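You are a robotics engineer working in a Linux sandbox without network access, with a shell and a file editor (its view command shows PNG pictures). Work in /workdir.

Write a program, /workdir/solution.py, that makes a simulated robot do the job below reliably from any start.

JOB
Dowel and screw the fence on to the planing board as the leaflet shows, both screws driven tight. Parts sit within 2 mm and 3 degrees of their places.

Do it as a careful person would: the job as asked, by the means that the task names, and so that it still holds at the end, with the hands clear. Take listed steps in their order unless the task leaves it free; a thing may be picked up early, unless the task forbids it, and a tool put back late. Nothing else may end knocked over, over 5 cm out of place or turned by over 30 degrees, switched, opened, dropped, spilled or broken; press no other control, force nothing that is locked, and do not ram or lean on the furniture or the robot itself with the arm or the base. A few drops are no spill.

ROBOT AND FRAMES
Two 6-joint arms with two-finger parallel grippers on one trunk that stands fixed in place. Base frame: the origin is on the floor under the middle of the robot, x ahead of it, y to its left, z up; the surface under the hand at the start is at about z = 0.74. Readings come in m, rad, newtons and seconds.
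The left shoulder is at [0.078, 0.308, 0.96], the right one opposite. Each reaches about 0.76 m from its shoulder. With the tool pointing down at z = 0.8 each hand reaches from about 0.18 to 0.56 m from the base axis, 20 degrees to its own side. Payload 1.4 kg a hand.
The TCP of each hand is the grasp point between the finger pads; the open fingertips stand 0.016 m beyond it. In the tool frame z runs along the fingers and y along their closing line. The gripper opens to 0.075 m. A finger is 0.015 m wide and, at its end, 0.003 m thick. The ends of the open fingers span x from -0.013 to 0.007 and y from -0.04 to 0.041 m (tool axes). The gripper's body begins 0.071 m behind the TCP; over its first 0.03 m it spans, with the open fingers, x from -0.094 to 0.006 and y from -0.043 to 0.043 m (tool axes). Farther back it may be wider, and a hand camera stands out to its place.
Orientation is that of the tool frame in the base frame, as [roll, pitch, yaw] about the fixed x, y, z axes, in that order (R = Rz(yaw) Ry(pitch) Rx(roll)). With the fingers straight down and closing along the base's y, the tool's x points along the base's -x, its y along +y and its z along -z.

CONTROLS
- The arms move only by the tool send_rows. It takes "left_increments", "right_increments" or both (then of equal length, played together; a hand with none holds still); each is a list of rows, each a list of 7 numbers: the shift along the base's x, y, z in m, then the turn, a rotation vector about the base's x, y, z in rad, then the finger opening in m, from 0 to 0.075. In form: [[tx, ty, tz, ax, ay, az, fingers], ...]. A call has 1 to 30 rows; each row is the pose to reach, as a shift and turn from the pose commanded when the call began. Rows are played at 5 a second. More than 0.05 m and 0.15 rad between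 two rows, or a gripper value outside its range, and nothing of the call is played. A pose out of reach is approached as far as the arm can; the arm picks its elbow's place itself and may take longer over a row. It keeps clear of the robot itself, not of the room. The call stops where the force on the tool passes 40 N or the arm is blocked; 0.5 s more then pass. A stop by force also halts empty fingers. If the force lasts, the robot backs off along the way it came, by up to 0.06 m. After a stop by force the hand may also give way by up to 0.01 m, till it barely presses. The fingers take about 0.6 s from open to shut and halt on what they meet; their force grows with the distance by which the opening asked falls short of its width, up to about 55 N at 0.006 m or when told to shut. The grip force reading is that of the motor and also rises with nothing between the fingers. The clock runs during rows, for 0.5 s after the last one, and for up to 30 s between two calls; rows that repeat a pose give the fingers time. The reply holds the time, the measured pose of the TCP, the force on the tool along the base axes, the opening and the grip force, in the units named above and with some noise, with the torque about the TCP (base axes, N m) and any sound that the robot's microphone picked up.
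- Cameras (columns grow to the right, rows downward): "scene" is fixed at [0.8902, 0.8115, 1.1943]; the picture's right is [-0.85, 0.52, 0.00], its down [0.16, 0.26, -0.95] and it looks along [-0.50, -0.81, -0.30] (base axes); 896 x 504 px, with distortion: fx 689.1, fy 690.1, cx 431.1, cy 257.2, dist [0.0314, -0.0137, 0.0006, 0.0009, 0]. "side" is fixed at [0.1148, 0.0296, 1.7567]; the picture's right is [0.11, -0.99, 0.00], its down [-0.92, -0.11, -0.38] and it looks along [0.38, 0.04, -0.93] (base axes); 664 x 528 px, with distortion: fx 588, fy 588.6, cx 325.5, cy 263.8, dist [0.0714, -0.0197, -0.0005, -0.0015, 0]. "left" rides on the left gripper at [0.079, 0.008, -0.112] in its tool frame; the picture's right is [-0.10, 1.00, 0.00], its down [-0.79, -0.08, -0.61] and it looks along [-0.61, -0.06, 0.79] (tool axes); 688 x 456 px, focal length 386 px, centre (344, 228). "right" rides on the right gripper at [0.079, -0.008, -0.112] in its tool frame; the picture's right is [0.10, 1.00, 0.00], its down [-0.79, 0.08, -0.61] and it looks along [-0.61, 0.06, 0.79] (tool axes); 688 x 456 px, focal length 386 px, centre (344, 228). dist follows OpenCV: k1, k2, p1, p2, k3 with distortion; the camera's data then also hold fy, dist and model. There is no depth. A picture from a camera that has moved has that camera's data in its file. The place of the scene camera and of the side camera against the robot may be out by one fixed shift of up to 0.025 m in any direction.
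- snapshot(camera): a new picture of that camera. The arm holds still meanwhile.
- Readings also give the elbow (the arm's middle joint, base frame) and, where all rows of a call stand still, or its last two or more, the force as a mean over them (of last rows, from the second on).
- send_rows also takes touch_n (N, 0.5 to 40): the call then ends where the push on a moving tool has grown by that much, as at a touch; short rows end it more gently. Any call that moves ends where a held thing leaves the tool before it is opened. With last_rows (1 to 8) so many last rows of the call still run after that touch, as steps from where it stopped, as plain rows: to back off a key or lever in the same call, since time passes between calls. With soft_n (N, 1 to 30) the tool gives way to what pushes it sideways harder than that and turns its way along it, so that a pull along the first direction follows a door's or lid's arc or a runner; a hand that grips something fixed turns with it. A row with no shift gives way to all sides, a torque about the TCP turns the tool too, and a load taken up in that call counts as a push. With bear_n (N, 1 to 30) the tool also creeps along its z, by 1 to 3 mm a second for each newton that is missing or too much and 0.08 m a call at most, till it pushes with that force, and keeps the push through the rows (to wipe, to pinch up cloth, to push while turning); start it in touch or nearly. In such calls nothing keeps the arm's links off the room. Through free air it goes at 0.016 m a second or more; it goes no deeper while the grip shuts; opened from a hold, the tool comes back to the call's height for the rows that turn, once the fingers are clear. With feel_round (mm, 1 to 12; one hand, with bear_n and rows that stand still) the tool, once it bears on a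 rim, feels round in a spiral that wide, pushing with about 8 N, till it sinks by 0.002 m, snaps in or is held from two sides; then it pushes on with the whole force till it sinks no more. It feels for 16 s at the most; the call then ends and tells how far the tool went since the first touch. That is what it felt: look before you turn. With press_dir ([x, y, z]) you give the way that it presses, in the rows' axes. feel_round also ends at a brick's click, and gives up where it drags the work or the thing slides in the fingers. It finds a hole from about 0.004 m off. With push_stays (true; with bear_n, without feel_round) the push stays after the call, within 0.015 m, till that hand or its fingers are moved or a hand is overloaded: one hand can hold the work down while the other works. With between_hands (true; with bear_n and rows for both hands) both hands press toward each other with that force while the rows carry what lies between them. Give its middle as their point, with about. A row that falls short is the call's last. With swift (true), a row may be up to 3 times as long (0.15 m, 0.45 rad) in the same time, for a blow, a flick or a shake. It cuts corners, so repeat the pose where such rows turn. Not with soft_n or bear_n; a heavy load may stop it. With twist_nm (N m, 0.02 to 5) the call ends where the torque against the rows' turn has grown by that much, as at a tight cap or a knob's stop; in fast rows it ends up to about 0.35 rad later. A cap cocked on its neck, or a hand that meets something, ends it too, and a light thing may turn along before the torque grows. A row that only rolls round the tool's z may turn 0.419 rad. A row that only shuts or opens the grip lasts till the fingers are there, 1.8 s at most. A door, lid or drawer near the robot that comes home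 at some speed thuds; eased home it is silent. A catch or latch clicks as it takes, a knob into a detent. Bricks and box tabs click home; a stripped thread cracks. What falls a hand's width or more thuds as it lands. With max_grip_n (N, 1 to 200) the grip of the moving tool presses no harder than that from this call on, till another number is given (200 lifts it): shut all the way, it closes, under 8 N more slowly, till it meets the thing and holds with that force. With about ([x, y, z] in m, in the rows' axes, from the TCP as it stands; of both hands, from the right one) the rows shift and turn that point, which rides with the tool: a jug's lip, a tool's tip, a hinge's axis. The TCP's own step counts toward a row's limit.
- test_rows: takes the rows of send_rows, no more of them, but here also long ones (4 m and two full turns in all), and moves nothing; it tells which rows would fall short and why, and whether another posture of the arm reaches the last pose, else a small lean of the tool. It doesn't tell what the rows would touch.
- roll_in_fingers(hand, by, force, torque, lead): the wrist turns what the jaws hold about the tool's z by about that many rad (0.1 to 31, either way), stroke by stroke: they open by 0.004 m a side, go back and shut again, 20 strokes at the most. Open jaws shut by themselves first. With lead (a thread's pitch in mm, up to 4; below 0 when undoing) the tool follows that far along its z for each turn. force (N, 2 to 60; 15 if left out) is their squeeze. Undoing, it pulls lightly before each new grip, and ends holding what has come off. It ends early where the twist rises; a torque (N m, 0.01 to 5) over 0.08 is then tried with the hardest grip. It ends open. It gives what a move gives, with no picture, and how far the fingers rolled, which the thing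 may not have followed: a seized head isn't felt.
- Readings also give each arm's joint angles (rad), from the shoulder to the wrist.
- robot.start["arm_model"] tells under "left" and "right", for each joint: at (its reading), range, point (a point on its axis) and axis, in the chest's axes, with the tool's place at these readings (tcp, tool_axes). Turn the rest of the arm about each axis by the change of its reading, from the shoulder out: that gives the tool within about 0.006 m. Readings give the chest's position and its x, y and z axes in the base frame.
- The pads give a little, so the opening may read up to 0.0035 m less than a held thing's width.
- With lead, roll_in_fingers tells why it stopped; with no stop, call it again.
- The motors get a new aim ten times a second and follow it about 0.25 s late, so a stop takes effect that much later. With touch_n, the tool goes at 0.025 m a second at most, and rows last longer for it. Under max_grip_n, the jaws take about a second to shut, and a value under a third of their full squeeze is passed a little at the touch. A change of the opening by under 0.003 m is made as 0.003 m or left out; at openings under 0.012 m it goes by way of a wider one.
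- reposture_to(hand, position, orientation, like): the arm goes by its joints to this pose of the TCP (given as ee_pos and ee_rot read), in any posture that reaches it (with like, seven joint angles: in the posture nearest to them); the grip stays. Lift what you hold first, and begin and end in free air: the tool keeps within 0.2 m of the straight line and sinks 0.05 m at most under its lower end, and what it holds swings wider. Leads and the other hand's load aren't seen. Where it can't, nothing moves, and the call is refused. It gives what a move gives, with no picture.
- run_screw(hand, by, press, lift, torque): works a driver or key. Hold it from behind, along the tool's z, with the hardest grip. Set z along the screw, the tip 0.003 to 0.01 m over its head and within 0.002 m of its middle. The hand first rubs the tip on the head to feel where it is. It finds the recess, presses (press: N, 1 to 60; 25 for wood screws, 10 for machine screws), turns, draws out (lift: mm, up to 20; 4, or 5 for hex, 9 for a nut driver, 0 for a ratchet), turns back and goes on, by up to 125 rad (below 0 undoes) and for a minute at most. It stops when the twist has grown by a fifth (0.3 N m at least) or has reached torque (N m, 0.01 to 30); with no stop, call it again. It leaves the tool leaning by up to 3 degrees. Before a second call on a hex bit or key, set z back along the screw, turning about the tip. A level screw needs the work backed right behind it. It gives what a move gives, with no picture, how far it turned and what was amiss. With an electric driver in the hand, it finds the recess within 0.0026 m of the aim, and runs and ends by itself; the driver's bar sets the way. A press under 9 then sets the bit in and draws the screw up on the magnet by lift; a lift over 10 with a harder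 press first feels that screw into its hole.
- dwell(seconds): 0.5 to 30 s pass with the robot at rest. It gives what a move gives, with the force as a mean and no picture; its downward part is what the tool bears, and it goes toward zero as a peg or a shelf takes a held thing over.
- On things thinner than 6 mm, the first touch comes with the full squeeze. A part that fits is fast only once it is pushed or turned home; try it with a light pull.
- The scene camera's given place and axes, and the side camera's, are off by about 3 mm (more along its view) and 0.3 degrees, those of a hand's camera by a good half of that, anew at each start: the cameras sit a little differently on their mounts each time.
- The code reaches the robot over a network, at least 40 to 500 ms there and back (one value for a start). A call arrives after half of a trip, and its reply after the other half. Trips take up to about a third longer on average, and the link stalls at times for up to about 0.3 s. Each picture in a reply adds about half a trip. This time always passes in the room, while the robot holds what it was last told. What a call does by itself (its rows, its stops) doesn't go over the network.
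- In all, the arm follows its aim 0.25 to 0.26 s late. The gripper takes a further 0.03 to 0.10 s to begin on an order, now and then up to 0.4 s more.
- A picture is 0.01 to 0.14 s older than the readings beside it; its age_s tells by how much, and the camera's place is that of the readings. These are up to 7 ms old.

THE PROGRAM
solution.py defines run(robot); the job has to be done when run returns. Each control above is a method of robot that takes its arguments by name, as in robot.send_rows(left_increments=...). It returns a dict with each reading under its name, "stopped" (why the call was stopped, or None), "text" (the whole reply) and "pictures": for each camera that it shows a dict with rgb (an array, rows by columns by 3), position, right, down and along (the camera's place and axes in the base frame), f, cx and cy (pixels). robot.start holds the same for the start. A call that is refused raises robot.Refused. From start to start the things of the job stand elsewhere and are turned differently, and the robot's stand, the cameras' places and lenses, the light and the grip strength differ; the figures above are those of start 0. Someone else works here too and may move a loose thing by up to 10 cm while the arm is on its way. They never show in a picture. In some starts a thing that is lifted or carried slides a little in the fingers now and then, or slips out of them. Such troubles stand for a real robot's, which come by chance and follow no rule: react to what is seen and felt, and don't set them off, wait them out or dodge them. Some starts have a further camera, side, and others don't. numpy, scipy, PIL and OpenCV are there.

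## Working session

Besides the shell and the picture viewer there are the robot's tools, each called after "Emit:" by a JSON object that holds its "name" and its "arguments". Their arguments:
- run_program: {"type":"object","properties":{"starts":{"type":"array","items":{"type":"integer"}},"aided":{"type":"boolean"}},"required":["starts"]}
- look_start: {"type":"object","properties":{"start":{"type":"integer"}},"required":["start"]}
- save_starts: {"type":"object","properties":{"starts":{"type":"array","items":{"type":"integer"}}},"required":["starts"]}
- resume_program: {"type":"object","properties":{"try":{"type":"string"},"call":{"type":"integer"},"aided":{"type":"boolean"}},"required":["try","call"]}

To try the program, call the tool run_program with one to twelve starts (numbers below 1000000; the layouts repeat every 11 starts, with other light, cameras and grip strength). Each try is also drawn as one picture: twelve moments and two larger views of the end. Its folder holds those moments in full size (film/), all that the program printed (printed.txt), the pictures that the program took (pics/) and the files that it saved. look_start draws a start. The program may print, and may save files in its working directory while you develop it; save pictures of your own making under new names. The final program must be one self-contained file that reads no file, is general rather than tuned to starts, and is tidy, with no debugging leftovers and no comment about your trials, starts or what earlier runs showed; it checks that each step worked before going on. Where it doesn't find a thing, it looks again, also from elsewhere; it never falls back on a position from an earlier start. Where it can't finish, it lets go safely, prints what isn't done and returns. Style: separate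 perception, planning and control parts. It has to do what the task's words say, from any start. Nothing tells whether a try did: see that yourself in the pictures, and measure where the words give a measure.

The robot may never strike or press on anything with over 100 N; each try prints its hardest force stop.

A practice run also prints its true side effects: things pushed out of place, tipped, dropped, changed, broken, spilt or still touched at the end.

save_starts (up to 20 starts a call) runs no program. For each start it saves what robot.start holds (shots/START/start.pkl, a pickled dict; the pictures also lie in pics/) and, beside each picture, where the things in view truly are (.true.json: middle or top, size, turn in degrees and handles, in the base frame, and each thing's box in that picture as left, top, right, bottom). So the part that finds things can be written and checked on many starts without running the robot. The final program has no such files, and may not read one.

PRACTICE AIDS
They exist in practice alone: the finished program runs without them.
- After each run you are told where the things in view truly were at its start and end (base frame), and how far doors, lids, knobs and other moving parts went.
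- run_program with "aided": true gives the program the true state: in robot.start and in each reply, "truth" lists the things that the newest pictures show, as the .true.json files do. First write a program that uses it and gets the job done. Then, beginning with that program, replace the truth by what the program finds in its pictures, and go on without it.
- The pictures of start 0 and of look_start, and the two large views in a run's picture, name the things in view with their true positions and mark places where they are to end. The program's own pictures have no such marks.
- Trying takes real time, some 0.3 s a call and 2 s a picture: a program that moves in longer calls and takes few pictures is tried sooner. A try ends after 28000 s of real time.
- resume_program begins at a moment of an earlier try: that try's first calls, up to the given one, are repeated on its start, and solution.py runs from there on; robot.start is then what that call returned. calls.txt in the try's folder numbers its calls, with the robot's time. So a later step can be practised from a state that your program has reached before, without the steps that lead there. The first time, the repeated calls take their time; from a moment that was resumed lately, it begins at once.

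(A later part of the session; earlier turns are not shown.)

```bash
cd /workdir; cat src/40_hand.py src/45_crew.py
```

```text
# =============================================================================
# Control: one arm
# =============================================================================

class Link:
    """The robot's calls, with the latest readings kept."""

    def __init__(self, robot):
        self.robot = robot
        self.readings = dict(robot.start)
        self.clicks = 0

    def call(self, name, **arguments):
        try:
            reply = getattr(self.robot, name)(**arguments)
        except self.robot.Refused as refusal:
            raise Trouble(f"the robot refused a call: {refusal}") from refusal
        self.readings.update(reply)
        self.clicks += "click" in reply.get("heard", "")
        if "heard" in reply: note("heard", reply["heard"])
        return reply


class Hand:
    """Moves one tool. Goals are true poses in the base frame; the calibration turns them into readings."""

    STIFFNESS = np.array([80.0, 80.0, 80.0, 10.0, 10.0, 10.0])
    FRICTION = np.array([0.15, 0.36, 0.3, 0.3, 0.22, 0.25]) * DEG
    TRIM = np.array([0.02, 0.03, 0.03, 0.05, 0.05, 0.05])
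    LEAD = np.array([0.092, 16.5 * DEG])  # With its command farther ahead than this, the arm counts as blocked.

    def __init__(self, link, side, kinematics, calibration):
        self.link, self.side, self.arm, self.calibration = link, side, kinematics, calibration
        self.command, self.adrift = self.read, False
        self.joints = self.arm.joints(self.read)
        self.asked = min(self.opening, 0.075)
        self.slack, self.trim = np.zeros(6), np.zeros(6)
        self.weight, self.push = [], []
        self.held, self.cargo = None, np.zeros((0, 3))

    def _reading(self, name):
        return self.link.readings[f"{self.side}_{name}"]

    @property
    def read(self):
        return pose(Rotation.from_euler("xyz", self._reading("ee_rot")).as_matrix(), self._reading("ee_pos"))

    @property
    def opening(self):
        return self._reading("grip_width")

    @property
    def posture(self):
        return Posture(self.side, self.joints, self.slack, self.weight + self.push)

    @property
    def tool(self):
        return self.calibration.true(self.posture)

    def look(self):
        picture = self.link.call("snapshot", camera=self.side)["pictures"][self.side]
        self._track([])
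        return View(picture, self.read, self.posture, self.opening, self.calibration)

    def _track(self, passed):
        """Follows each joint through its play: the link trails the motor."""
        for joints in [self.arm.joints(tool) for tool in passed + [self.read]]:
            self.slack = np.clip(self.slack - (joints - self.joints), -Calibration.PLAY, Calibration.PLAY)
            self.joints = joints

    def play(self, commands, opening=None, **options):
        """Sends commanded poses as rows. If they are cut short, the command is taken from the readings."""
        if opening is not None:
            self.asked = opening
        while commands:
            rows = [[*difference(command, self.command), self.asked] for command in commands[:30]]
            count = next((k for k, row in enumerate(rows) if norm(row[3:6]) > 2.4), len(rows))
            reply = self.link.call("send_rows", **{f"{self.side}_increments": np.array(rows[:count]).tolist()}, **options)
            if reply["stopped"] or "out of reach" in reply["text"]:
                self._track([])
                self.command, self.push, self.trim, self.adrift = self.read, [], np.zeros(6), True
                if "left the tool" in reply["text"]:
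                    self.unload()
                raise Trouble(f"the {self.side} arm's move was cut short ({reply['stopped'] or 'out of reach'})")
            self._track([] if self.push else commands[:count][:-3])
            self.command, commands = commands[count - 1], commands[count:]

    def _command_for(self, goal, sense=np.zeros(6)):
        """The command that holds the tool at the goal. The joints are springs; those that turn in some sense trail by their friction."""
        loads = self.weight + self.push
        slack = self.slack - sense * Calibration.PLAY - np.abs(sense) * self.slack
        q = self.calibration.joints(self.side, goal, slack, loads)
        q = q + self.trim + sense * self.FRICTION - self.arm.load_torques(q, loads) / self.STIFFNESS
        q[2] = max(q[2], self.arm.straight)
        return self.arm.forward(np.clip(q, self.arm.low + 0.01, self.arm.high - 0.01))

    @staticmethod
    def _paced(path, step, turn):
        """Rows along a dense path, easing in and out."""
        cost = np.r_[0, np.cumsum([max(d / step, a / turn) + 1e-9 for d, a in map(gap, path, path[1:])])]
        count = int(np.ceil(cost[-1] + min(2.0, cost[-1])))
        speed = np.minimum(1, np.minimum(np.arange(count) + 0.7, np.arange(count)[::-1] + 0.3) / 2)
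        marks = np.interp(np.cumsum(speed) / speed.sum() * cost[-1], cost, np.arange(len(path)))
        pieces = np.minimum(marks.astype(int), len(path) - 2)
        return [blend(path[k], path[k + 1], mark - k) for k, mark in zip(pieces, marks)]

    def follow(self, goals, opening=None, step=0.035, turn=0.125):
        """Runs through a dense path of true poses."""
        self.trim = np.zeros(6)
        self.play(self._paced([self.command] + [self._command_for(goal) for goal in goals], step, turn), opening)

    def _lacking(self, goal):
        return self.calibration.joints(self.side, goal, self.slack, self.weight) - self.joints

    def line(self, goal, opening=None, step=0.015):
        """Straight to the goal, through free air."""
        sense = np.clip(self._lacking(goal) / (0.08 * DEG), -1, 1)
        path = [self.command, self._command_for(self.tool, sense), self._command_for(goal, sense)]
        self.play(self._paced(path, step, 0.08), opening)

    def miss(self, goal, points):
        """How far points of the tool are from where the goal has them; height counts less."""
        return np.linalg.norm((apply(goal, points) - apply(self.tool, points)) * (1, 1, 0.4), axis=-1).max()

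    def settle(self, goal, within, points=((0, 0, 0),), tries=8):
        """Goes to the goal and corrects until the readings put these points of the tool there."""
        for _ in range(tries):
            if self.miss(goal, points) < within and gap(self.tool, goal)[1] < 0.4 * DEG + 4 * within:
                return
            self.line(goal)
            self.trim = np.clip(self.trim + 0.35 * self._lacking(goal), -self.TRIM, self.TRIM)

    def height(self, goal, point):
        """How high a point of the tool is over where the goal has it."""
        return apply(self.tool, point)[2] - apply(goal, point)[2]

    def press(self, goal, point, forces, hold=0):
        """Pushes a point of the tool, which is in touch, down with rising force, keeping it over the goal. Gives its height."""
        for force in forces:
            height = self.height(goal, point)
            for share in np.arange(1, 0, -0.04):
                self.push = [(UP * force * share, point)]
                command = self._command_for(raised(goal, height - 0.001))
                if np.all(gap(command, self.read) < self.LEAD):
                    break
            rows = self._paced([self.command, command], 0.015, 0.08)
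            self.play(rows + rows[-1:] * hold)
        return self.height(goal, point)

    def touch(self, goal, point, above, within, force):
        """Comes down on a point of the tool from that far above the goal and bears on it lightly. Gives its height."""
        self.settle(raised(goal, above + 0.006), 0.004, [point])
        self.settle(raised(goal, above), within, [point])
        self.line(raised(goal, -0.003), step=0.005)
        return self.press(goal, point, [force])

    def feel(self, goal, point, highest, within):
        """The height over the goal of what lies under a point of the tool, which is known to be no higher than that."""
        self.settle(raised(goal, highest + 0.004), within, [point])
        self.line(raised(goal, highest - 0.004), step=0.005)
        for _ in range(3):
            height = self.height(goal, point)
            self.line(raised(goal, height - 0.004), step=0.005)
            if self.height(goal, point) > height - 0.0012:
                break
        return self.press(goal, point, [3])

    def sink(self, goal, point, depth):
        """Lets a point down to that depth under the goal in small steps. It gives up as soon as the point lags or strays."""
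        sense = np.clip(self._lacking(raised(goal, -0.012)) / (0.3 * DEG), -1, 1)
        for level in np.arange(self.height(goal, point), -depth - 0.004, -0.0013)[1:]:
            self.play([self._command_for(raised(goal, level), sense)])
            error = apply(self.tool, point) - apply(goal, point)
            if error[2] < -depth:
                return True
            if error[2] > level + 0.0024 or norm(error[:2]) > 0.0018 - 0.5 * min(0, error[2] + 0.003):
                break
        note("sink", mm(level), mm(error))
        return False

    def shove(self, goal, point, force):
        """A short, firm push of a point that bears at the goal, so that it has no time to wander. Tells whether it ran through."""
        light, bearing, self.push = self.command, self.push, [(UP * force, point)]
        firm, self.push = self._command_for(goal), bearing
        count = int(np.ceil(max(np.divide(gap(light, firm), (0.14, 0.42)))))
        ramp = [blend(light, firm, k / count) for k in range(count + 1)]
        try:
            self.play(ramp[1:] + ramp[::-1], swift=True)
        except Trouble:
            return False
        return True

    def ease(self):
        """Takes the push off, staying where the tool is."""
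        if self.push:
            tool, self.push = self.tool, []
            self.play(self._paced([self.command, self._command_for(tool)], 0.02, 0.08))

    def lift(self, height, opening=None, step=0.015):
        """Straight up from where the tool is. After a stop, the readings in free air tell anew what is commanded."""
        self.ease()
        before = self.joints
        self.line(raised(self.tool, height + 0.018 * self.adrift), opening, step)
        if self.adrift:
            sense = np.clip((self.joints - before) / (0.3 * DEG), -1, 1)
            self.command, self.adrift = self._command_for(self.tool, sense), False

    def unload(self):
        self.held, self.cargo, self.weight = None, np.zeros((0, 3)), []

    def grip(self, opening):
        self.play([self.command] * 4, opening)
        return self.opening


# =============================================================================
# Control: both arms at the bench
# =============================================================================

def patch(near, far, right, left, height=TABLE):
    """Points spread over a rectangle."""
    return np.array(list(itertools.product(np.linspace(near, far, 4), np.linspace(right, left, 4), [height])))


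class Crew:
    """Moves that keep clear of things; looking for things, taking them and putting them down."""

    BENCH = {"right": ((0.33, 0.62, -0.32, 0.10), (0.58, 0.80, -0.25, 0.12)),
             "left": ((0.33, 0.60, -0.05, 0.30), (0.55, 0.82, -0.10, 0.30))}

    def __init__(self, robot):
        self.link = Link(robot)
        arms = {side: Kinematics(robot.start["arm_model"][side], robot.start["chest position"]) for side in ("left", "right")}
        self.calibration = Calibration(arms)
        self.left, self.right = (Hand(self.link, side, arms[side], self.calibration) for side in arms)
        self.scene = Scene(self.calibration)
        self.eyes = {}

    def other(self, hand):
        return self.right if hand is self.left else self.left

    def space(self, hand, without=None):
        return Space(hand, self.scene.heights(without), self.other(hand))

    def spaces(self, without=None):
        """The room that each hand has while the other is parked."""
        heights = self.scene.heights(without)
        return [Space(hand, heights) for hand in (self.right, self.left)]

    def move(self, hand, goal, opening=None, without=None):
        path = self.space(hand, without).route(goal, hand.asked if opening is None else opening)
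        if path is None:
            raise Trouble(f"the {hand.side} arm has no clear way")
        hand.follow(path, opening)

    def park(self, hand):
        """Takes a hand aside. The driver, the one load with a weight, stays upright."""
        x, y, _ = hand.arm.base
        tilt, ahead, height = (62 * DEG, 0.34, 0.29) if hand.weight else (8 * DEG, 0.24, 0.25)
        goal = pose(aim(0, tilt), (x + ahead, y + 0.08 * np.sign(y), TABLE + height))
        if gap(hand.tool, goal)[0] > 0.04:
            self.move(hand, goal)

    def look_at(self, hand, points, distance, turn=0.0, tilt=0.0):
        """A view of the points, with about that turn from the arm's own direction; None if the arm can't get one."""
        self.park(self.other(hand))
        space = self.space(hand)
        goal = space.viewpoint(self.eyes[hand.side], points, distance, space.bearing(np.mean(points, 0)) + turn, tilt)
        path = None if goal is None else space.route(goal, 0)
        if path is None:
            return None
        hand.follow(path, 0)
        return hand.look()

    def find_parts(self):
        if not self.calibration.fingertips and self.scene[FENCE] is None:
            self._first_survey()
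        self.scene.need(BLOCK)

    def _first_survey(self):
        """Finds the bed, calibrates both arms on it, and takes stock of the bench."""
        scene, views = self.scene, []

        def look(hand, points, distance, turn=0, tilt=0):
            view = self.look_at(hand, points, distance, turn * DEG, tilt * DEG)
            if view:
                scene.calibrate(view)
                views.append(view)

        for hand in (self.left, self.right):
            hand.grip(0)
            self.eyes[hand.side] = hand.look()
        near, far = (patch(*area) for area in self.BENCH["right"])
        for hand, turn in ((self.right, 0), (self.right, 40), (self.right, -40), (self.left, 0)):
            if scene[BED] is None:
                look(hand, near, 0.4, turn, -10)
        if scene[BED] is None:
            raise Trouble("the bed is not to be seen")
        look(self.right, patch(0.48, 0.68, -0.48, -0.2, TABLE + 0.07), 0.33, 20, 10)
        scene.take_stock(views, [BLOCK])
        look(self.right, far, 0.4, 0, 15)
        for hand, distance, wanted, angles in ((self.right, 0.25, 5, ((90, -30), (0, 30), (-90, -25), (45, 0), (-45, 0), (0, -20))),
                                               (self.left, 0.32, 2, ((10, -5), (-20, 35), (-30, 10), (30, 15), (0, 20)))):
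            for index, (turn, tilt) in enumerate(angles):
                if index < len(angles) - 3 or self.calibration.count(hand.side) < wanted:
                    look(hand, scene.bed_points(), distance, turn, tilt)
        near, far = (patch(*area) for area in self.BENCH["left"])
        for points, distance, turn, tilt in ((near, 0.33, -60, -20), (near, 0.33, 30, -15), (far, 0.4, 0, 15), (far, 0.4, -50, 5)):
            look(self.left, points, distance, turn, tilt)
        for side in self.eyes:
            own = [view for view in views if view.side == side]
            pixel = find_fingertips(own) if len(own) > 2 else None
            if pixel is not None:
                self.calibration.add_fingertips(own[0], pixel)
        scene.frames[BED.name] = flat_pose(*self.calibration.marks[-1])
        scene.take_stock(views, [FENCE, STAND, BLOCK])

    def survey(self, boxes, attempt, hands=None):
        """Looks the bench over again, each time from another side."""
        views, turn = [], (0, 35, -35)[attempt % 3] * DEG
        for hand in hands or (self.left, self.right):
            views += [self.look_at(hand, patch(*area), 0.36, turn, 0) for area in self.BENCH[hand.side][::-1]]
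        self.scene.take_stock([view for view in views if view], [BED, *boxes])

    def sight(self, hand, box, distance=0.28, tilt=-10 * DEG):
        """Looks at a box from above, if need be from several sides; gives the view and the box's fit."""
        for turn, farther in ((0, 1), (50 * DEG, 1.3), (-50 * DEG, 1.3)):
            view = self.look_at(hand, corners(self.scene[box], box.size), distance * farther, turn, tilt)
            fit = view and (box.spot(view, self.scene[box]) or box.search([view]))
            if fit:
                self.scene.place(box, fit.world)
                return view, fit
        raise Trouble(f"the {box.name} is not to be seen")

    def measure_twice(self, points, target, measure):
        """What a measure gives in two views of the left camera, whose lines of sight to the target lie well apart."""
        space, used, results = self.space(self.left), [], []
        outlooks = space.outlooks(self.eyes["left"], points, target)
        for _ in range(7):
            if not outlooks:
                break
            outlook = best_outlook(outlooks, used or outlooks)
            outlooks = [other for other in outlooks if gap(other.tool, outlook.tool)[0] > 0.05]
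            path = space.route(outlook.tool, 0)
            if path is not None:
                self.left.follow(path, 0)
                result = measure(self.left.look())
                note("outlook", dg(outlook.way, 0), round(outlook.error, 2), result is not None)
                if result is not None:
                    used.append(outlook)
                    results.append(result)
            if len(results) == 2:
                return results
        raise Trouble("the left camera doesn't find the work")

    def hover(self, grip, without):
        """Brings the open hand over a grip and gives its view from there."""
        self.park(self.other(grip.hand))
        self.move(grip.hand, raised(grip.tool, HOVER), grip.opening, without)
        return grip.hand.look()

    def take(self, grip, thing, skin):
        """Comes down from the hover, shuts on a thing and lifts it. Gives the thing's pose in the tool frame."""
        hand, corner = grip.hand, lowest_corner(grip.tool[:3, :3])
        if grip.grounded:
            height = hand.touch(grip.tool, corner, 0.006, 0.0012, 1.5)
        else:
            hand.settle(raised(grip.tool, 0.014), 0.003, [corner])
            hand.settle(grip.tool, 0.001, [corner])
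            height = 0.0
        held = centred(inverse(hand.tool) @ raised(thing, height))
        width = hand.grip(0) if height < 0.006 else 0
        note("take", hand.side, "height", mm(height), "width", mm(width))
        if not grip.holding[0] < width < grip.holding[1]:
            hand.grip(grip.opening)
            hand.lift(HOVER)
            raise Trouble("the grip missed")
        hand.cargo, hand.held = apply(held, skin), held
        hand.lift(HOVER)

    def put(self, hand, place, opening):
        """Sets the held thing down at a place and lets go of it."""
        tool = place @ inverse(hand.held)
        self.move(hand, raised(tool, HOVER))
        height = hand.touch(tool, hand.held[:3, 3], 0.006, 0.003, 1.5)
        note("put", mm(height))
        self.release(hand, opening)

    def free(self, places):
        """After a mishap: takes both hands off the work, and sets what they still hold down at one of the places."""
        for hand in (self.right, self.left):
            if hand.held is not None and hand.opening < 0.002:
                hand.unload()
            if hand.adrift or self.space(hand).clearance(hand.tool, hand.opening, hand.cargo) < 0.015:
                hand.lift(HOVER)
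            if hand.held is not None:
                self.park(self.other(hand))
                space = self.space(hand)
                opening = min(0.075, hand.opening + 0.018)
                fitting = (place for place in both_ways(places) if space.allows(place @ inverse(hand.held), opening))
                self.put(hand, next(fitting, flattened(hand.tool @ hand.held, places[0][2, 3])), opening)

    def withdraw(self):
        """Sets down what is still held, and takes both hands clear of the work."""
        if self.scene[BED] is not None and not self.right.weight:
            self.free(fence_places(self.scene[BED]) if self.scene[FENCE] is None else dowel_places(self.scene[BED]))
        for hand in (self.left, self.right):
            self.park(hand)

    @staticmethod
    def release(hand, opening):
        hand.unload()
        hand.play([hand.command] * 2, min(opening, hand.opening + 0.006))
        hand.grip(opening)
        hand.lift(HOVER)
```

```bash
cd /workdir; sed -n 1,300p src/50_job.py
```

```text
# =============================================================================
# The job
# =============================================================================

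def pecks(pitch):
    """Offsets at which to try a hole: the middle twice, then two rings."""
    rings = [(radius * pitch, angle) for radius, count in ((1, 6), (2, 10)) for angle in np.arange(count) * 2 * np.pi / count]
    return [np.zeros(3)] * 2 + [radius * np.array([np.cos(angle), np.sin(angle), 0]) for radius, angle in rings]


class Dowelling:
    """Leaflet step 2. A dowel is laid on the bed, where the right hand has room to take it by one end."""

    def __init__(self, crew):
        self.crew, self.scene, self.hand = crew, crew.scene, crew.right

    def fit(self, hole):
        if hole not in self.scene.filled:
            self._take_upright(self._staged())
            self._insert(hole)
        self._press_home(hole)

    def recover(self, attempt):
        self.crew.free(dowel_places(self.scene[BED]))
        self.crew.survey([], attempt)

    def _staged(self):
        """A dowel that lies on the bed. The bed is searched first if the bench has too few."""
        scene = self.scene
        loose = [dowel for dowel in scene.dowels if not scene.over_bed(dowel[:3, 3])]
        dowel = self._see_on_bed() if len(loose) + len(scene.filled) < len(DOWEL_HOLES) else None
        if dowel is None or not any(upright_grips(self.crew.spaces(dowel)[0], dowel)):
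            self._fetch()
            dowel = self._see_on_bed()
        if dowel is None:
            raise Trouble("the dowel is not on the bed")
        return dowel

    def _see_on_bed(self):
        for tilt in (-20, 0):
            view, bed = self.crew.sight(self.hand, BED, 0.22, tilt * DEG)
            dowel = self.scene.sight_dowel_on_bed(view, bed)
            if dowel is not None:
                return dowel
        return None

    def _fetch(self):
        crew, scene = self.crew, self.scene
        for dowel in sorted(scene.dowels, key=lambda dowel: dowel[0, 3]):
            spaces = crew.spaces(dowel)
            grip, place = staging(dowel_grips(spaces, dowel), dowel, dowel_places(scene[BED]),
                                  lambda place: any(upright_grips(spaces[0], place)))
            if grip:
                break
        else:
            raise Trouble("no dowel is to be had")
        note("dowel", mm(dowel[:3, 3]), grip.hand.side, "cost", round(grip.cost, 2))
        seen = scene.sight_dowel(crew.hover(grip, dowel), dowel)
        note("seen", mm(seen[:3, 3] - dowel[:3, 3]), dg(wrap(yaw_of(seen) - yaw_of(dowel))))
        grip.follow(dowel, seen)
        crew.take(grip, seen, DOWEL_SKIN)
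        scene.forget_dowel(seen)
        crew.put(grip.hand, place, grip.opening)
        scene.dowels.append(place)

    def _take_upright(self, dowel):
        grip = next(upright_grips(self.crew.spaces(dowel)[0], dowel), None)
        if grip is None:
            raise Trouble("the dowel lies badly")
        self.crew.move(self.hand, raised(grip.tool, HOVER), grip.opening, dowel)
        forward = dowel[:3, 0] @ grip.tool[:3, 2] > 0
        self.crew.take(grip, dowel if forward else dowel @ pose(rot_z(np.pi)), DOWEL_SKIN)
        self.scene.forget_dowel(dowel)

    def _measure(self, goal):
        """The held dowel's pose in the tool frame, seen against the bench."""
        crew, hand = self.crew, self.hand
        space, tip = crew.spaces()[0], apply(goal @ hand.held, (DOWEL_LENGTH / 2, 0, 0))
        tools = (shifted(goal, spot + UP * 0.045 - tip) for spot in self.scene.bare_spots(tip))
        for tool in itertools.islice((tool for tool in tools if space.room(tool) > 0.005 and space.clearance(tool, 0.01) > 0.01), 0, 9, 8):
            crew.move(hand, tool)
            held = held_dowel(hand.look(), hand.held)
            if held is not None:
                return held
        raise Trouble("the dowel sits askew in the fingers")

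    def _insert(self, hole):
        crew, scene, hand = self.crew, self.scene, self.hand
        goal = upright_over(crew.spaces()[0], hand.held, apply(scene[BED], DOWEL_HOLES[hole]))
        held = self._measure(goal)
        tip = apply(held, (DOWEL_LENGTH / 2, 0, 0))
        crew.move(hand, raised(goal, 0.025))
        goal = self._aim(goal, held, hole)
        beside = shifted(goal, scene[BED][:3, 1] * 0.011)
        hand.touch(beside, tip, 0.008, 0.003, 3)
        surface = hand.press(beside, tip, [7])
        note("surface", mm(surface))
        hand.lift(0.01)
        for attempt, offset in enumerate(pecks(0.002)):
            if attempt == 1:
                goal = self._aim(goal, held, hole)
            target = shifted(goal, offset + UP * surface)
            hand.settle(raised(target, 0.003), 0.0008, [tip])
            hand.settle(raised(target, -0.003), 0.001, [tip], tries=2)
            note("off", mm(apply(hand.tool, tip) - apply(target, tip)))
            depths = [-hand.press(target, tip, [force]) for force in (3, 7)]
            if depths[-1] > 0.0012:
                depths.append(-hand.press(target, tip, [11]))
            note("peck", attempt, mm(depths))
            if depths[-1] > 0.0022:
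                hand.ease()
                crew.release(hand, 0.026)
                scene.filled.append(hole)
                return
            hand.lift(0.01)
        raise Trouble("the dowel doesn't go into its hole")

    def _aim(self, goal, held, hole):
        """The tool's pose with the dowel's end on the hole, from a view close above it."""
        self.hand.settle(raised(goal, 0.014), 0.002)
        bed = self.scene.sight_bed(self.hand.look())
        rotation = turn_between(goal[:3, :3] @ held[:3, 0], -bed[:3, 2]) @ goal[:3, :3]
        return pose(rotation, apply(bed, DOWEL_HOLES[hole]) - rotation @ apply(held, (DOWEL_LENGTH / 2, 0, 0)))

    def _press_home(self, hole):
        """Shoves the dowel down with the fingertips until it stands no higher than it should and sinks no more."""
        crew, scene, hand = self.crew, self.scene, self.hand
        top = DOWEL_HOLES[hole] + UP * DOWEL_PROUD
        goal = fingertips_on(crew.spaces()[0], apply(scene[BED], top), 0.006)
        crew.move(hand, raised(goal, 0.028), 0)
        last, shoves, misses = 0.012, 0, 0
        for _ in range(12):
            hand.settle(raised(goal, 0.024), 0.003)
            goal = shifted(goal, apply(scene.sight_bed(hand.look()), top) - apply(goal, FINGER_END))
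            height = hand.feel(goal, FINGER_END, last, 0.0007)
            off = hand.miss(raised(goal, height), [FINGER_END])
            note("home", mm(height), "off", mm(off))
            misses = misses + 1 if height < -0.005 else 0
            if not misses and shoves > 1 and off < 0.003 and height < 0.002 and not -0.0005 < height < last - 0.0007:
                hand.lift(HOVER)
                return
            if not misses and off < 0.0014:
                hand.shove(raised(goal, max(0, height - 0.004)), FINGER_END, 26 if height > 0.005 else 37)
                last, shoves = height, shoves + 1
            hand.lift(max(0.012, 0.016 - height))
            if misses == 3:
                scene.filled.remove(hole)
                raise Trouble("the dowel is not in its hole")
        raise Trouble("the dowel doesn't go home")


class Fencing:
    """Leaflet step 3. If the right hand can't take the fence by its middle where it lies, it is laid on the bed first."""

    def __init__(self, crew):
        self.crew, self.scene, self.hand = crew, crew.scene, crew.right
        self.seated = False

    def fit(self):
        if not self.seated:
            if self._seating_grip(self.scene.need(FENCE)) is None:
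                self._fetch()
            self._take(self._seating_grip(self.scene[FENCE]))
            self._seat()
        self._press_home()
        self.scene.place(FENCE, self.scene[BED] @ FENCE_SEAT)

    def recover(self, attempt):
        self.crew.free(fence_places(self.scene[BED]))
        self.crew.survey([FENCE], attempt)

    def _seating_grip(self, fence):
        return next(seating_grips(self.crew.spaces(FENCE)[0], fence, self.scene[BED] @ FENCE_SEAT), None)

    def _take(self, grip):
        crew, scene = self.crew, self.scene
        if grip is None:
            raise Trouble("the fence can't be taken")
        before = scene[FENCE]
        fit = FENCE.spot(crew.hover(grip, FENCE), before)
        if fit is None:
            raise Trouble("the fence is no longer where it was")
        scene.place(FENCE, fit.world)
        note("fence", grip.hand.side, round(grip.cost, 2), fit.matched, fit.expected, mm(scene[FENCE][:3, 3] - before[:3, 3]))
        grip.follow(before, scene[FENCE])
        crew.take(grip, scene[FENCE], box_skin(FENCE_SIZE))
        scene.frames[FENCE.name] = None

    def _fetch(self):
        crew, scene = self.crew, self.scene
        grip, place = staging(fence_grips(crew.spaces(FENCE), scene[FENCE]), scene[FENCE], fence_places(scene[BED]), self._seating_grip)
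        self._take(grip)
        crew.put(grip.hand, place, grip.opening)
        scene.place(FENCE, place)
        crew.sight(self.hand, FENCE)

    def _seat(self):
        crew, scene, hand = self.crew, self.scene, self.hand
        space = crew.spaces()[0]
        seat = max((FENCE_SEAT @ pose(rot_z(turn)) for turn in (0, np.pi)), key=lambda seat: space.room(scene[BED] @ seat @ inverse(hand.held)))
        goal = raised(scene[BED] @ seat, DOWEL_PROUD) @ inverse(hand.held)
        crew.move(hand, raised(goal, 0.025))
        goal = self._aim(goal, seat)
        middle, holes = hand.held[:3, 3], apply(hand.held, apply(inverse(FENCE_SEAT), DOWEL_HOLES))
        beside = shifted(goal, scene[BED][:3, 1] * 0.009)
        hand.touch(beside, middle, 0.008, 0.003, 3)
        surface = hand.press(beside, middle, [7])
        note("surface", mm(surface), mm((apply(hand.tool, holes) - apply(beside, holes))))
        hand.lift(0.01)
        for attempt, offset in enumerate(pecks(0.002)):
            if attempt == 1:
                goal = self._aim(goal, seat)
            target = shifted(goal, offset + UP * surface)
            hand.settle(raised(target, 0.004), 0.0008, holes)
            hand.settle(raised(target, -0.003), 0.001, holes, tries=2)
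            note("off", *mm(apply(hand.tool, holes) - apply(target, holes)))
            heights = []
            for force in (3, 7, 13, 20):
                hand.press(target, middle, [force])
                heights.append((apply(hand.tool, holes) - apply(target, holes))[:, 2])
            note("peck", attempt, *mm(np.transpose(heights)))
            if max(heights[-1]) < -0.002:
                hand.ease()
                place = hand.tool @ hand.held
                crew.release(hand, 0.058)
                scene.place(FENCE, place)
                self.seated = True
                return
            hand.lift(0.01)
        raise Trouble("the fence doesn't go on to the dowels")

    def _aim(self, goal, seat):
        """The tool's pose with the fence's holes on the dowels, from one view of both the fence and the bed."""
        hand = self.hand
        hand.settle(raised(goal, 0.014), 0.002)
        view = hand.look()
        fit = FENCE.held(view, hand.held)
        if fit is None:
            raise Trouble("the fence sits askew in the fingers")
        note("held fence", fit.matched, fit.expected, mm(fit.in_tool[:3, 3] - hand.held[:3, 3]), dg(difference(fit.in_tool, hand.held)[3:]))
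        hand.held = fit.in_tool
        covered = grow(view.outline(view.project(corners(fit.world, FENCE_SIZE))), 5)
        return raised(self.scene.sight_bed(view, covered) @ seat, DOWEL_PROUD) @ inverse(hand.held)

    def _press_home(self):
        """Shoves on the fence over each dowel in turn, until both ends are down and sink no more."""
        crew, scene, hand = self.crew, self.scene, self.hand
        tops = apply(scene[BED], DOWEL_HOLES + UP * FENCE_SIZE[2])
        goals = [fingertips_on(crew.spaces()[0], top, 0.012) for top in tops]
        last, home = [0.014, 0.014], [False, False]
        for end in (1, 0) * 9:
            crew.move(hand, raised(goals[end], last[end] + 0.012), 0)
            height = hand.feel(goals[end], FINGER_END, last[end], 0.002)
            note("home", end, mm(height), mm(hand.miss(raised(goals[end], height), [FINGER_END])))
            if height < -0.008:
                self.seated = False
                raise Trouble("the fence is not on its seat")
            home[end] = last[end] - 0.0008 < height < 0.0025
            if all(home):
                hand.lift(HOVER)
                return
            hand.shove(raised(goals[end], max(0, height - 0.003)), FINGER_END, 48)
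            hand.lift(0.012)
            last[end] = height
        raise Trouble("the fence doesn't go home")


class Screwing:
    """Leaflet step 4. The right hand holds the electric driver, whose magnet carries the screws; the left camera guides it."""

    PUSHING_TURN = 70 * DEG

    def __init__(self, crew):
        self.crew, self.scene, self.hand = crew, crew.scene, crew.right
        self.holster = None
        self.slots = list(range(len(STAND_HEADS)))
        self.loaded = False
        self.entered = set()

    def fit(self, hole):
        if not self.scene.driver_home and not self.loaded and norm(self.bit) > DRIVER_GRIP + 0.022:
            self.put_away()
        if self.scene.driver_home:
            self._take_driver()
        if not self.loaded and hole not in self.entered:
            self._pick()
        if not (self.loaded and self._insert(hole)):
            self._meet(hole)
        self._start(hole)
        self._drive(hole)

    def recover(self, attempt):
        crew, scene, hand = self.crew, self.scene, self.hand
        if scene.driver_home:
            self._let_go()
        elif hand.held is not None:
            hand.lift(0.045)
        crew.survey([STAND] * bool(self.slots) + [BLOCK] * scene.driver_home, attempt, None if scene.driver_home else [crew.left])
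```

```bash
cd /workdir; sed -n 300,600p src/50_job.py; cat dev/harness.py dev/full.py dev/e18.py dev/build.py dev/n
```

```text
        crew.survey([STAND] * bool(self.slots) + [BLOCK] * scene.driver_home, attempt, None if scene.driver_home else [crew.left])
        scene.place(FENCE, scene[BED] @ FENCE_SEAT)

    @property
    def bit(self):
        if self.hand.held is None:
            raise Trouble("the driver has left the fingers")
        return self.hand.held[:3, 3]

    @property
    def driver(self):
        return self.hand.tool @ self.hand.held

    def _hold(self, held):
        skin = np.r_[DRIVER_SKIN, [-UP * SCREW_BELOW * self.loaded]]
        self.hand.held, self.hand.cargo = held, apply(held, skin)

    def _slid(self):
        """Looks at how the driver sits in the fingers, and tells whether that has changed."""
        fit = held_driver(self.hand.look(), self.hand.held)
        if fit is None:
            raise Trouble("the driver doesn't sit in the fingers")
        slid = gap(fit.in_tool, self.hand.held)[0] > 0.0012
        if slid:
            note("in hand", mm(fit.in_tool[:3, 3] - self.bit), mm(apply(inverse(fit.in_tool), np.zeros(3))))
            self._hold(fit.in_tool)
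        return slid

    def _hover(self, point, within):
        """Brings the bit of the upright driver to a point, and gives the tool's pose for that."""
        for _ in range(4):
            goal = upright(self.hand.tool, self.hand.held, point)
            self.hand.settle(goal, within, [self.bit])
            if not self._slid():
                return goal
        raise Trouble("the driver keeps sliding in the fingers")

    def _carry(self, point, turn):
        """Carries the bit to a point, high enough on the way for the driver to slide a little."""
        crew, hand = self.crew, self.hand
        crew.park(crew.left)
        self._slid()
        crew.move(hand, raised(bit_over(crew.spaces()[0], hand.held, point, turn), 0.025))
        self._slid()
        self._hover(point, 0.002)

    def _lead(self, point, heights):
        """Leads the bit along the vertical through a point, as far as nothing stops it. Tells whether it came all the way."""
        goal = upright(self.hand.tool, self.hand.held, point)
        for height in heights:
            self.hand.settle(raised(goal, height), 0.0012, [self.bit], tries=2)
            if self.hand.height(goal, self.bit) > height + 0.0045:
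                return False
        return True

    def _come_down(self, point):
        """Sets the bit down on a point. As it meets something it drifts outward, so it starts a little inward."""
        above = self._hover(point - 0.001 * self.driver[:3, 0] + UP * 0.005, 0.0008)
        report(self, "above", raised(above, -0.005))
        self.hand.line(raised(above, -0.007), step=0.004)
        report(self, "down", raised(above, -0.005))

    def _bear(self, force, hold=0, turn=0.0):
        """Bears on the bit where it stands, with the driver upright. Tells whether it kept its footing."""
        hand, before = self.hand, self.driver[:3, 3]
        goal = upright(pose(rot_z(turn)) @ hand.tool, hand.held, before)
        hand.press(goal, self.bit, [force], hold)
        report(self, force, goal)
        kept = norm(self.driver[:2, 3] - before[:2]) < 0.006
        if not kept:
            hand.push, hand.trim = [], np.zeros(6)
        return kept

    def _bear_on_screw(self, force, hold=0, turn=0.0):
        if not self._bear(force, hold, turn):
            raise Trouble("the bit slipped off the screw")

    def _aim(self, box, spot, refine=lambda view, point: point):
        """Where the bit has to be, by the right arm's reckoning, to stand over a spot of a box; and whether it has a screw."""
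        frame, driver = self.scene[box], self.driver
        target = apply(frame, spot)

        def measure(view):
            fit, offset = box.spot(view, frame), find_shaft(view, driver)
            seen = refine(view, apply(fit.world, spot)) if fit and offset is not None else None
            if seen is None:
                return None
            self.scene.place(box, fit.world)
            way = across(view, driver[:3, 3])
            return np.r_[way[:2], way @ (seen - target) - offset], self.loaded and screw_on_bit(view, driver, offset)

        points = np.r_[corners(frame, box.size), apply(driver, np.outer(np.linspace(-0.02, 0.06, 12), UP))]
        rows, screws = zip(*self.crew.measure_twice(points, target, measure))
        rows = np.r_[rows, 0.06 * np.eye(2, 3)]
        shift = np.linalg.lstsq(rows[:, :2], rows[:, 2], rcond=None)[0]
        note("aim", mm(shift))
        return target + np.r_[shift, 0], any(screws)

    def _take_driver(self):
        crew, scene, hand = self.crew, self.scene, self.hand
        crew.sight(hand, BLOCK, 0.3, 15 * DEG)
        driver = scene[BLOCK] @ pose(place=BLOCK_BIT)
        grip = driver_grip(crew.spaces(BLOCK)[0], driver)
        crew.move(hand, shifted(grip.tool, -0.07 * driver[:3, 0]), grip.opening)
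        view = hand.look()
        fit = held_driver(view, inverse(view.tool) @ driver)
        if fit is None:
            raise Trouble("the driver is not in its block")
        grip.tool = shifted(grip.tool, apply(fit.world, UP * DRIVER_GRIP) - grip.tool[:3, 3])
        hand.settle(grip.tool, 0.001)
        held = centred(inverse(hand.tool) @ fit.world)
        if not grip.holding[0] < hand.grip(0) < grip.holding[1]:
            raise Trouble("the grip missed the driver")
        self._hold(held)
        self._slid()
        self.holster = self.driver
        hand.weight = [(-UP * DRIVER_WEIGHT, np.zeros(3))]
        scene.driver_home = False
        self._lead(self.holster[:3, 3], (0.02, 0.045, 0.07, 0.095))

    def _pick(self):
        """Presses the bit into a head until it starts to turn, so that it finds the cross, and draws the screw out."""
        crew, hand = self.crew, self.hand
        if not self.slots:
            raise DeadEnd("no screw is left")
        spot = STAND_HEADS[self.slots[0]]
        self._carry(apply(self.scene.need(STAND), spot) + UP * 0.018, 0)
        for _ in range(6):
            head, _ = self._aim(STAND, spot, lambda view, point: find_head(view, point, 0.003))
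            self._come_down(head)
            all(self._bear(force) for force in (2, 4, 6, 7))
            hand.ease()
            self._lead(self.driver[:3, 3], (0.006, 0.016, 0.03, 0.048))
            self._slid()
            view = crew.left.look()
            report(self, "up", hand.tool)
            if find_head(view, apply(self.scene[STAND], spot)) is None:
                offset = find_shaft(view, self.driver)
                if offset is None or screw_on_bit(view, self.driver, offset):
                    self.slots.pop(0)
                    self.loaded = True
                    self._hold(hand.held)
                    return
            self._hover(head + UP * 0.018, 0.002)
        raise Trouble("the bit doesn't take up the screw")

    def _insert(self, hole):
        """Feels the screw into its hole; it hangs loosely and must not be tipped. Tells whether it was still on the bit."""
        hand, over = self.hand, UP * (SCREW_BELOW + 0.013)
        self._carry(apply(self.scene[FENCE], SCREW_HOLES[hole]) + over, 0)
        for tries in (3, 8, 8):
            mouth, self.loaded = self._aim(FENCE, SCREW_HOLES[hole])
            if not self.loaded:
                return False
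            for offset in pecks(0.0014)[:tries]:
                entry = mouth + offset + UP * SCREW_BELOW
                goal = raised(self._hover(entry + UP * 0.004, 0.0008), -0.004)
                report(self, "above", goal)
                if hand.sink(goal, self.bit, 0.007):
                    self.entered.add(hole)
                    self._lead(entry, (-0.012, -0.018, -0.023))
                    report(self, "in", goal)
                    return True
                hand.lift(0.012)
            self._hover(mouth + over, 0.002)
        raise Trouble("the screw doesn't go into its hole")

    def _start(self, hole):
        """Starts the thread, then swings the hand round the screw to where the wrist can push harder."""
        crew, hand = self.crew, self.hand
        for force in (2, 5, 8, 11, 13):
            self._bear_on_screw(force, 4 * (force > 5))
        self.loaded = False
        self._hold(hand.held)
        self._bear_on_screw(5)
        crew.park(crew.left)
        goal = bit_over(crew.spaces()[0], hand.held, self.driver[:3, 3], self.PUSHING_TURN)
        for left in range(7, 0, -1):
            self._bear_on_screw(5, turn=wrap(yaw_of(goal @ hand.held) - yaw_of(self.driver)) / left)

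    def _meet(self, hole):
        """Sets the bit on a screw that was left standing in its hole."""
        self._carry(apply(self.scene[FENCE], SCREW_HOLES[hole]) + UP * 0.04, 0)
        mouth, _ = self._aim(FENCE, SCREW_HOLES[hole])
        if hole not in self.entered:
            raise DeadEnd("a screw has come off the bit")
        self.hand.feel(raised(self._hover(mouth + UP * 0.02, 0.001), -0.02), self.bit, 0.012, 0.0008)

    def _drive(self, hole):
        """The driver runs while it is pushed, the stronger the harder. Its clutch clicks when the screw is tight."""
        link, hand = self.crew.link, self.hand
        clicks, heights = link.clicks, []
        for force in [7, 11, 15, 18, 21] + [24] * 8:
            self._bear_on_screw(force, 4)
            heights.append(self.driver[2, 3])
            if link.clicks > clicks or (len(heights) > 6 and heights[-3] - heights[-1] < 0.001):
                break
        for force in [31, 33] + [35] * 10:
            if link.clicks > clicks or not hand.shove(upright(hand.tool, hand.held, self.driver[:3, 3] - UP * 0.001), self.bit, force):
                break
            self._bear_on_screw(24)
        if not hand.adrift:
            all(self._bear(force) for force in (10, 2))
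        self._slid()
        proud = self.driver[2, 3] + RECESS - apply(self.scene[FENCE], SCREW_HOLES[hole])[2]
        note("driven", link.clicks - clicks, mm(proud), mm(np.diff(heights)))
        hand.lift(0.04)
        if link.clicks == clicks or proud > 0.006:
            raise Trouble("the screw is not tight")

    def put_away(self):
        crew, scene, hand = self.crew, self.scene, self.hand
        if scene.driver_home:
            return
        foot = self.holster[:3, 3]
        mouth = foot + UP * (BLOCK_SIZE[2] - BLOCK_BIT[2]) - 0.001 * self.holster[:3, 0]
        self._carry(mouth + UP * 0.012, yaw_of(self.holster) - crew.spaces()[0].bearing(foot))
        for offset in pecks(0.003):
            self._come_down(mouth + offset)
            for force in (1, 2, 3, 3):
                if self.driver[2, 3] < mouth[2] - 0.007 or not self._bear(force):
                    break
            hand.ease()
            if self.driver[2, 3] < mouth[2] - 0.005:
                break
            hand.lift(0.01)
        else:
            raise Trouble("the driver doesn't go into its block")
        if not self._lead(np.r_[self.driver[:2, 3], foot[2]], (0.04, 0.022, 0.006, -0.001)):
            raise Trouble("the driver sticks in its block")
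        report(self, "in", hand.tool)
        self._let_go()

    def _let_go(self):
        """Opens the fingers and takes them back from round the driver in its block."""
        hand, tool = self.hand, self.hand.tool
        hand.unload()
        self.scene.driver_home = True
        if self.crew.space(hand).clearance(tool, 0.075) < 0.005 and tool[2, 3] > TABLE + 0.1:
            hand.line(tool)
            hand.play([hand.command] * 2, min(0.075, hand.opening + 0.006))
            hand.grip(0.075)
            hand.line(shifted(hand.tool, -0.07 * unit(tool[:3, 2] * (1, 1, 0))))


def persist(step, recover, attempts=5):
    """Does a step, and after each mishap recovers and tries again. Tells whether it worked out."""
    for attempt in range(attempts):
        try:
            if attempt:
                recover(attempt - 1)
            step()
            return True
        except Trouble as trouble:
            print(f"Trouble: {trouble}.")
            note("TROUBLE", trouble, where())
            if isinstance(trouble, DeadEnd):
                break
    return False


def run(robot):
    crew = Crew(robot)
    dowelling, fencing, screwing = Dowelling(crew), Fencing(crew), Screwing(crew)
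    stages = [[("finding the parts", crew.find_parts, lambda attempt: crew.survey([BLOCK], attempt))],
              [(f"dowel {hole + 1}", functools.partial(dowelling.fit, hole), dowelling.recover) for hole in (0, 1)],
              [("the fence", fencing.fit, fencing.recover)],
              [(f"screw {hole + 1}", functools.partial(screwing.fit, hole), screwing.recover) for hole in (0, 1)]]
    undone = []
    for stage in stages:
        blocked = bool(undone)
        for name, step, recover in stage:
            if blocked or not persist(step, recover):
                undone.append(name)
            mark(name, locals())
    if not persist(screwing.put_away, screwing.recover, 3):
        undone.append("putting the driver away")
    if not persist(crew.withdraw, lambda attempt: None, 3):
        undone.append("clearing the hands")
    print(f"Not done: {', '.join(undone)}." if undone else "The fence is dowelled and screwed on.")
import pickle,time,os,traceback,io
np.set_printoptions(precision=4,suppress=True,linewidth=170)
class Rec:
    def __init__(s,robot,base=0): s.r=robot; s.start=robot.start; s.Refused=robot.Refused; s.n=base; s.f=open('log.pkl','wb'); s.put('start',{},robot.start)
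    def put(s,n,a,rep):
        r={k:v for k,v in rep.items() if k!='pictures'}
        r['pictures']={c:{**p,'rgb':cv2.imencode('.png',p['rgb'],[cv2.IMWRITE_PNG_COMPRESSION,1])[1]} for c,p in rep.get('pictures',{}).items()}
        r['n']=s.n; pickle.dump((n,a,r),s.f); s.f.flush()
    def __getattr__(s,n):
        def f(**a):
            rep=getattr(s.r,n)(**a); s.n+=1; s.put(n,a,rep); return rep
        return f
REPORT=True; REC=[None]; NOTES=[None]
def extra(rep): return [l for l in rep['text'].split('\n') if not l.startswith(('left_','right_','chest','clock','right joints','left joints'))]
def mm(v,n=1): return np.round(np.asarray(v)*1000,n)
def dg(v,n=2): return np.round(np.asarray(v)/DEG,n)
def note(*a):
    if NOTES[0] is None: NOTES[0]=open('notes.txt','w')
    print(REC[0].n if REC[0] else '',*a,file=NOTES[0],flush=True)
class _P(pickle.Pickler):
    def persistent_id(s,o):
        if isinstance(o,Rec): return ('rec','')
        if isinstance(o,type) and globals().get(o.__name__) is o: return ('g',o.__name__)
        if isinstance(o,Box): return ('g',o.name.upper())
class _U(pickle.Unpickler):
    def persistent_load(s,p): return REC[0] if p[0]=='rec' else globals()[p[1]]
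_look=Hand.look
def _logged(self):
    v=_look(self)
    with open('views.pkl','ab') as f: pickle.dump(dict(n=REC[0].n,side=v.side,read=self.read,posture=v.posture.__dict__,opening=v.opening,terms={k:t.copy() for k,t in self.calibration.terms.items()},held=self.held,bench=dict(self.calibration.bench_colours)),f)
    return v
Hand.look=_logged
def checkpoint(job,tag):
    eyes=job.crew.eyes
    for v in eyes.values():
        for k in list(v.__dict__):
            if k in ('linear','red','blue','light'): del v.__dict__[k]
    job.crew.link.readings.pop('pictures',None)
    with open(f'{tag}.pkl','wb') as f: _P(f).dump((REC[0].n,job))
    note('CHECKPOINT',tag)
def restore(robot,path):
    REC[0]=Rec(robot); n,job=_U(open(path,'rb')).load(); REC[0].n=n; _fix(job); return job
def _fix(job):
    c=job.crew.calibration
    job.crew.link.__dict__.setdefault('clicks',0)
    for h in (job.crew.left,job.crew.right): h.__dict__.setdefault('adrift',False)
    if not hasattr(c,'bench_colours'): c.bench_colours={'left':(np.array([-.04,-.39]),95),'right':(np.array([-.02,-.345]),100)}
    return job
def start(robot):
    REC[0]=Rec(robot); return REC[0]
def tr(link,names,cam='side'):
    T=link.call('snapshot',camera=cam)['truth']
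    note('  T',' | '.join(f"{t['name'][-6:]} {t.get('pivot',t['centre'])} y{t.get('yaw',t.get('now'))} t{t.get('tilt',t.get('axis'))}" for t in T if any(n in t['name'] for n in names)))
    return T
def st(h,tag=''):
    note(tag,'tcp',mm(h.tool[:3,3]),'F',h._reading('ft_force'),'M',np.array(h._reading('moment')),'w',mm(h.opening),h._reading('grasp_force'),extra(h.link.readings))
def guarded(f):
    def run(robot):
        try: f(robot)
        except Exception as e: note(traceback.format_exc()[-900:]); print('FAILED',repr(e))
    return run
class J: pass
def trace(cls,names,what,cam='scene'):
    for nm in names:
        def wrap_(f,nm=nm):
            def g(self,*a,**k):
                r=f(self,*a,**k); T=self.link.call('snapshot',camera=cam)['truth']
                note(nm,self.push and self.push[0][0][2],mm(self.tool[:3,3]),self._reading('ft_force'),mm(self.opening),'|'.join(f"{t.get('pivot',t['centre'])} y{t.get('yaw')} t{t.get('tilt')}" for t in T if what(t))); return r
            return g
        setattr(cls,nm,wrap_(getattr(cls,nm)))
def where():
    import sys
    return ' < '.join(f'{f.name}:{f.lineno}' for f in traceback.extract_tb(sys.exc_info()[2])[::-1][:5])
def mark(name,L):
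    job=J(); job.crew=L['crew']; job.D,job.F,job.S=L['dowelling'],L['fencing'],L['screwing']; S=job.crew.scene
    if name.startswith('find'):
        c=job.crew.calibration; note('sightings',len(c.sightings),'misfit',round(c.misfit),'marks',len(c.marks),'tips',list(c.fingertips),*[(k,*mm(f[:2,3],0).tolist(),float(dg(yaw_of(f),0))) for k,f in S.frames.items() if f is not None],'dowels',*[mm(f[:2,3],0) for f in S.dowels])
    checkpoint(job,name.replace(' ','')+''); note('clock',job.crew.link.readings['clock'],L['undone'])
_run=run
def truth(self):
    T=self.crew.link.call('snapshot',camera='scene')['truth']
    return T,([t for t in T if 'shaft' in t['name']] or [dict(pivot=[0,0,0],axis=[0,0],now=0)])[0]
def report(self,tag,goal):
    if not REPORT or 'truth' not in self.crew.link.readings: return
    hand=self.hand; T,sh=truth(self)
    sc=min([t for t in T if 'wood screw' in t['name']] or [dict(centre=[0,0,0],yaw=0,tilt=0)],key=lambda t:norm(np.subtract(t['centre'],sh['pivot'])))
    note(tag,mm(apply(hand.tool,self.bit)-apply(goal,self.bit)),dg(difference(hand.tool,goal)[3:],1),'F',hand._reading('ft_force')[2],hand._reading('moment'),'| sh',mm(sh['pivot'],0),sh['axis'][:2],sh['now'],'| sc',mm(sc['centre'],0),sc['yaw'],sc['tilt'],[l for l in extra(self.crew.link.readings) if 'so far' not in l and 'snap' not in l][:0])
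    return sh,sc
@guarded
def run(robot): _run(start(robot))
@guarded
def run(robot):
    job=restore(robot,'/workdir/runs/037_start0/fence.pkl'); crew=job.crew; scene=crew.scene; hand=crew.right; left=crew.left
    scene.place(FENCE,scene[BED]@FENCE_SEAT); hand.adrift=True; hand.lift(.01)
    job.S=S=Screwing(crew)
    for k in (0,1):
        persist(lambda:S.fit(k),S.recover); checkpoint(job,f'driven{k}')
    persist(S.put_away,S.recover); crew.withdraw()
import glob,sys
src=''.join(open(f).read() for f in sorted(glob.glob('/workdir/src/*.py')))
open('/workdir/dev/sol.py','w').write(src)
if len(sys.argv)>1 and sys.argv[1]=='final': open('/workdir/solution.py','w').write(src)
elif len(sys.argv)>1:
    open('/workdir/solution.py','w').write(src+'\n'+open('/workdir/dev/harness.py').read()+'\n'+open(sys.argv[1]).read())
#!/bin/bash
# dev/n [run] : notes
r=${1:-$(ls -d /workdir/runs/* | tail -1)}; [ -d "$r" ] || r=$(ls -d /workdir/runs/$1* | tail -1)
sed 's/  */ /g; s/\[ /[/g; s/ \]/]/g; s/\. / /g; s/\.\]/]/g; s/ \[\]$//' $r/notes.txt | cut -c1-${W:-240}
```

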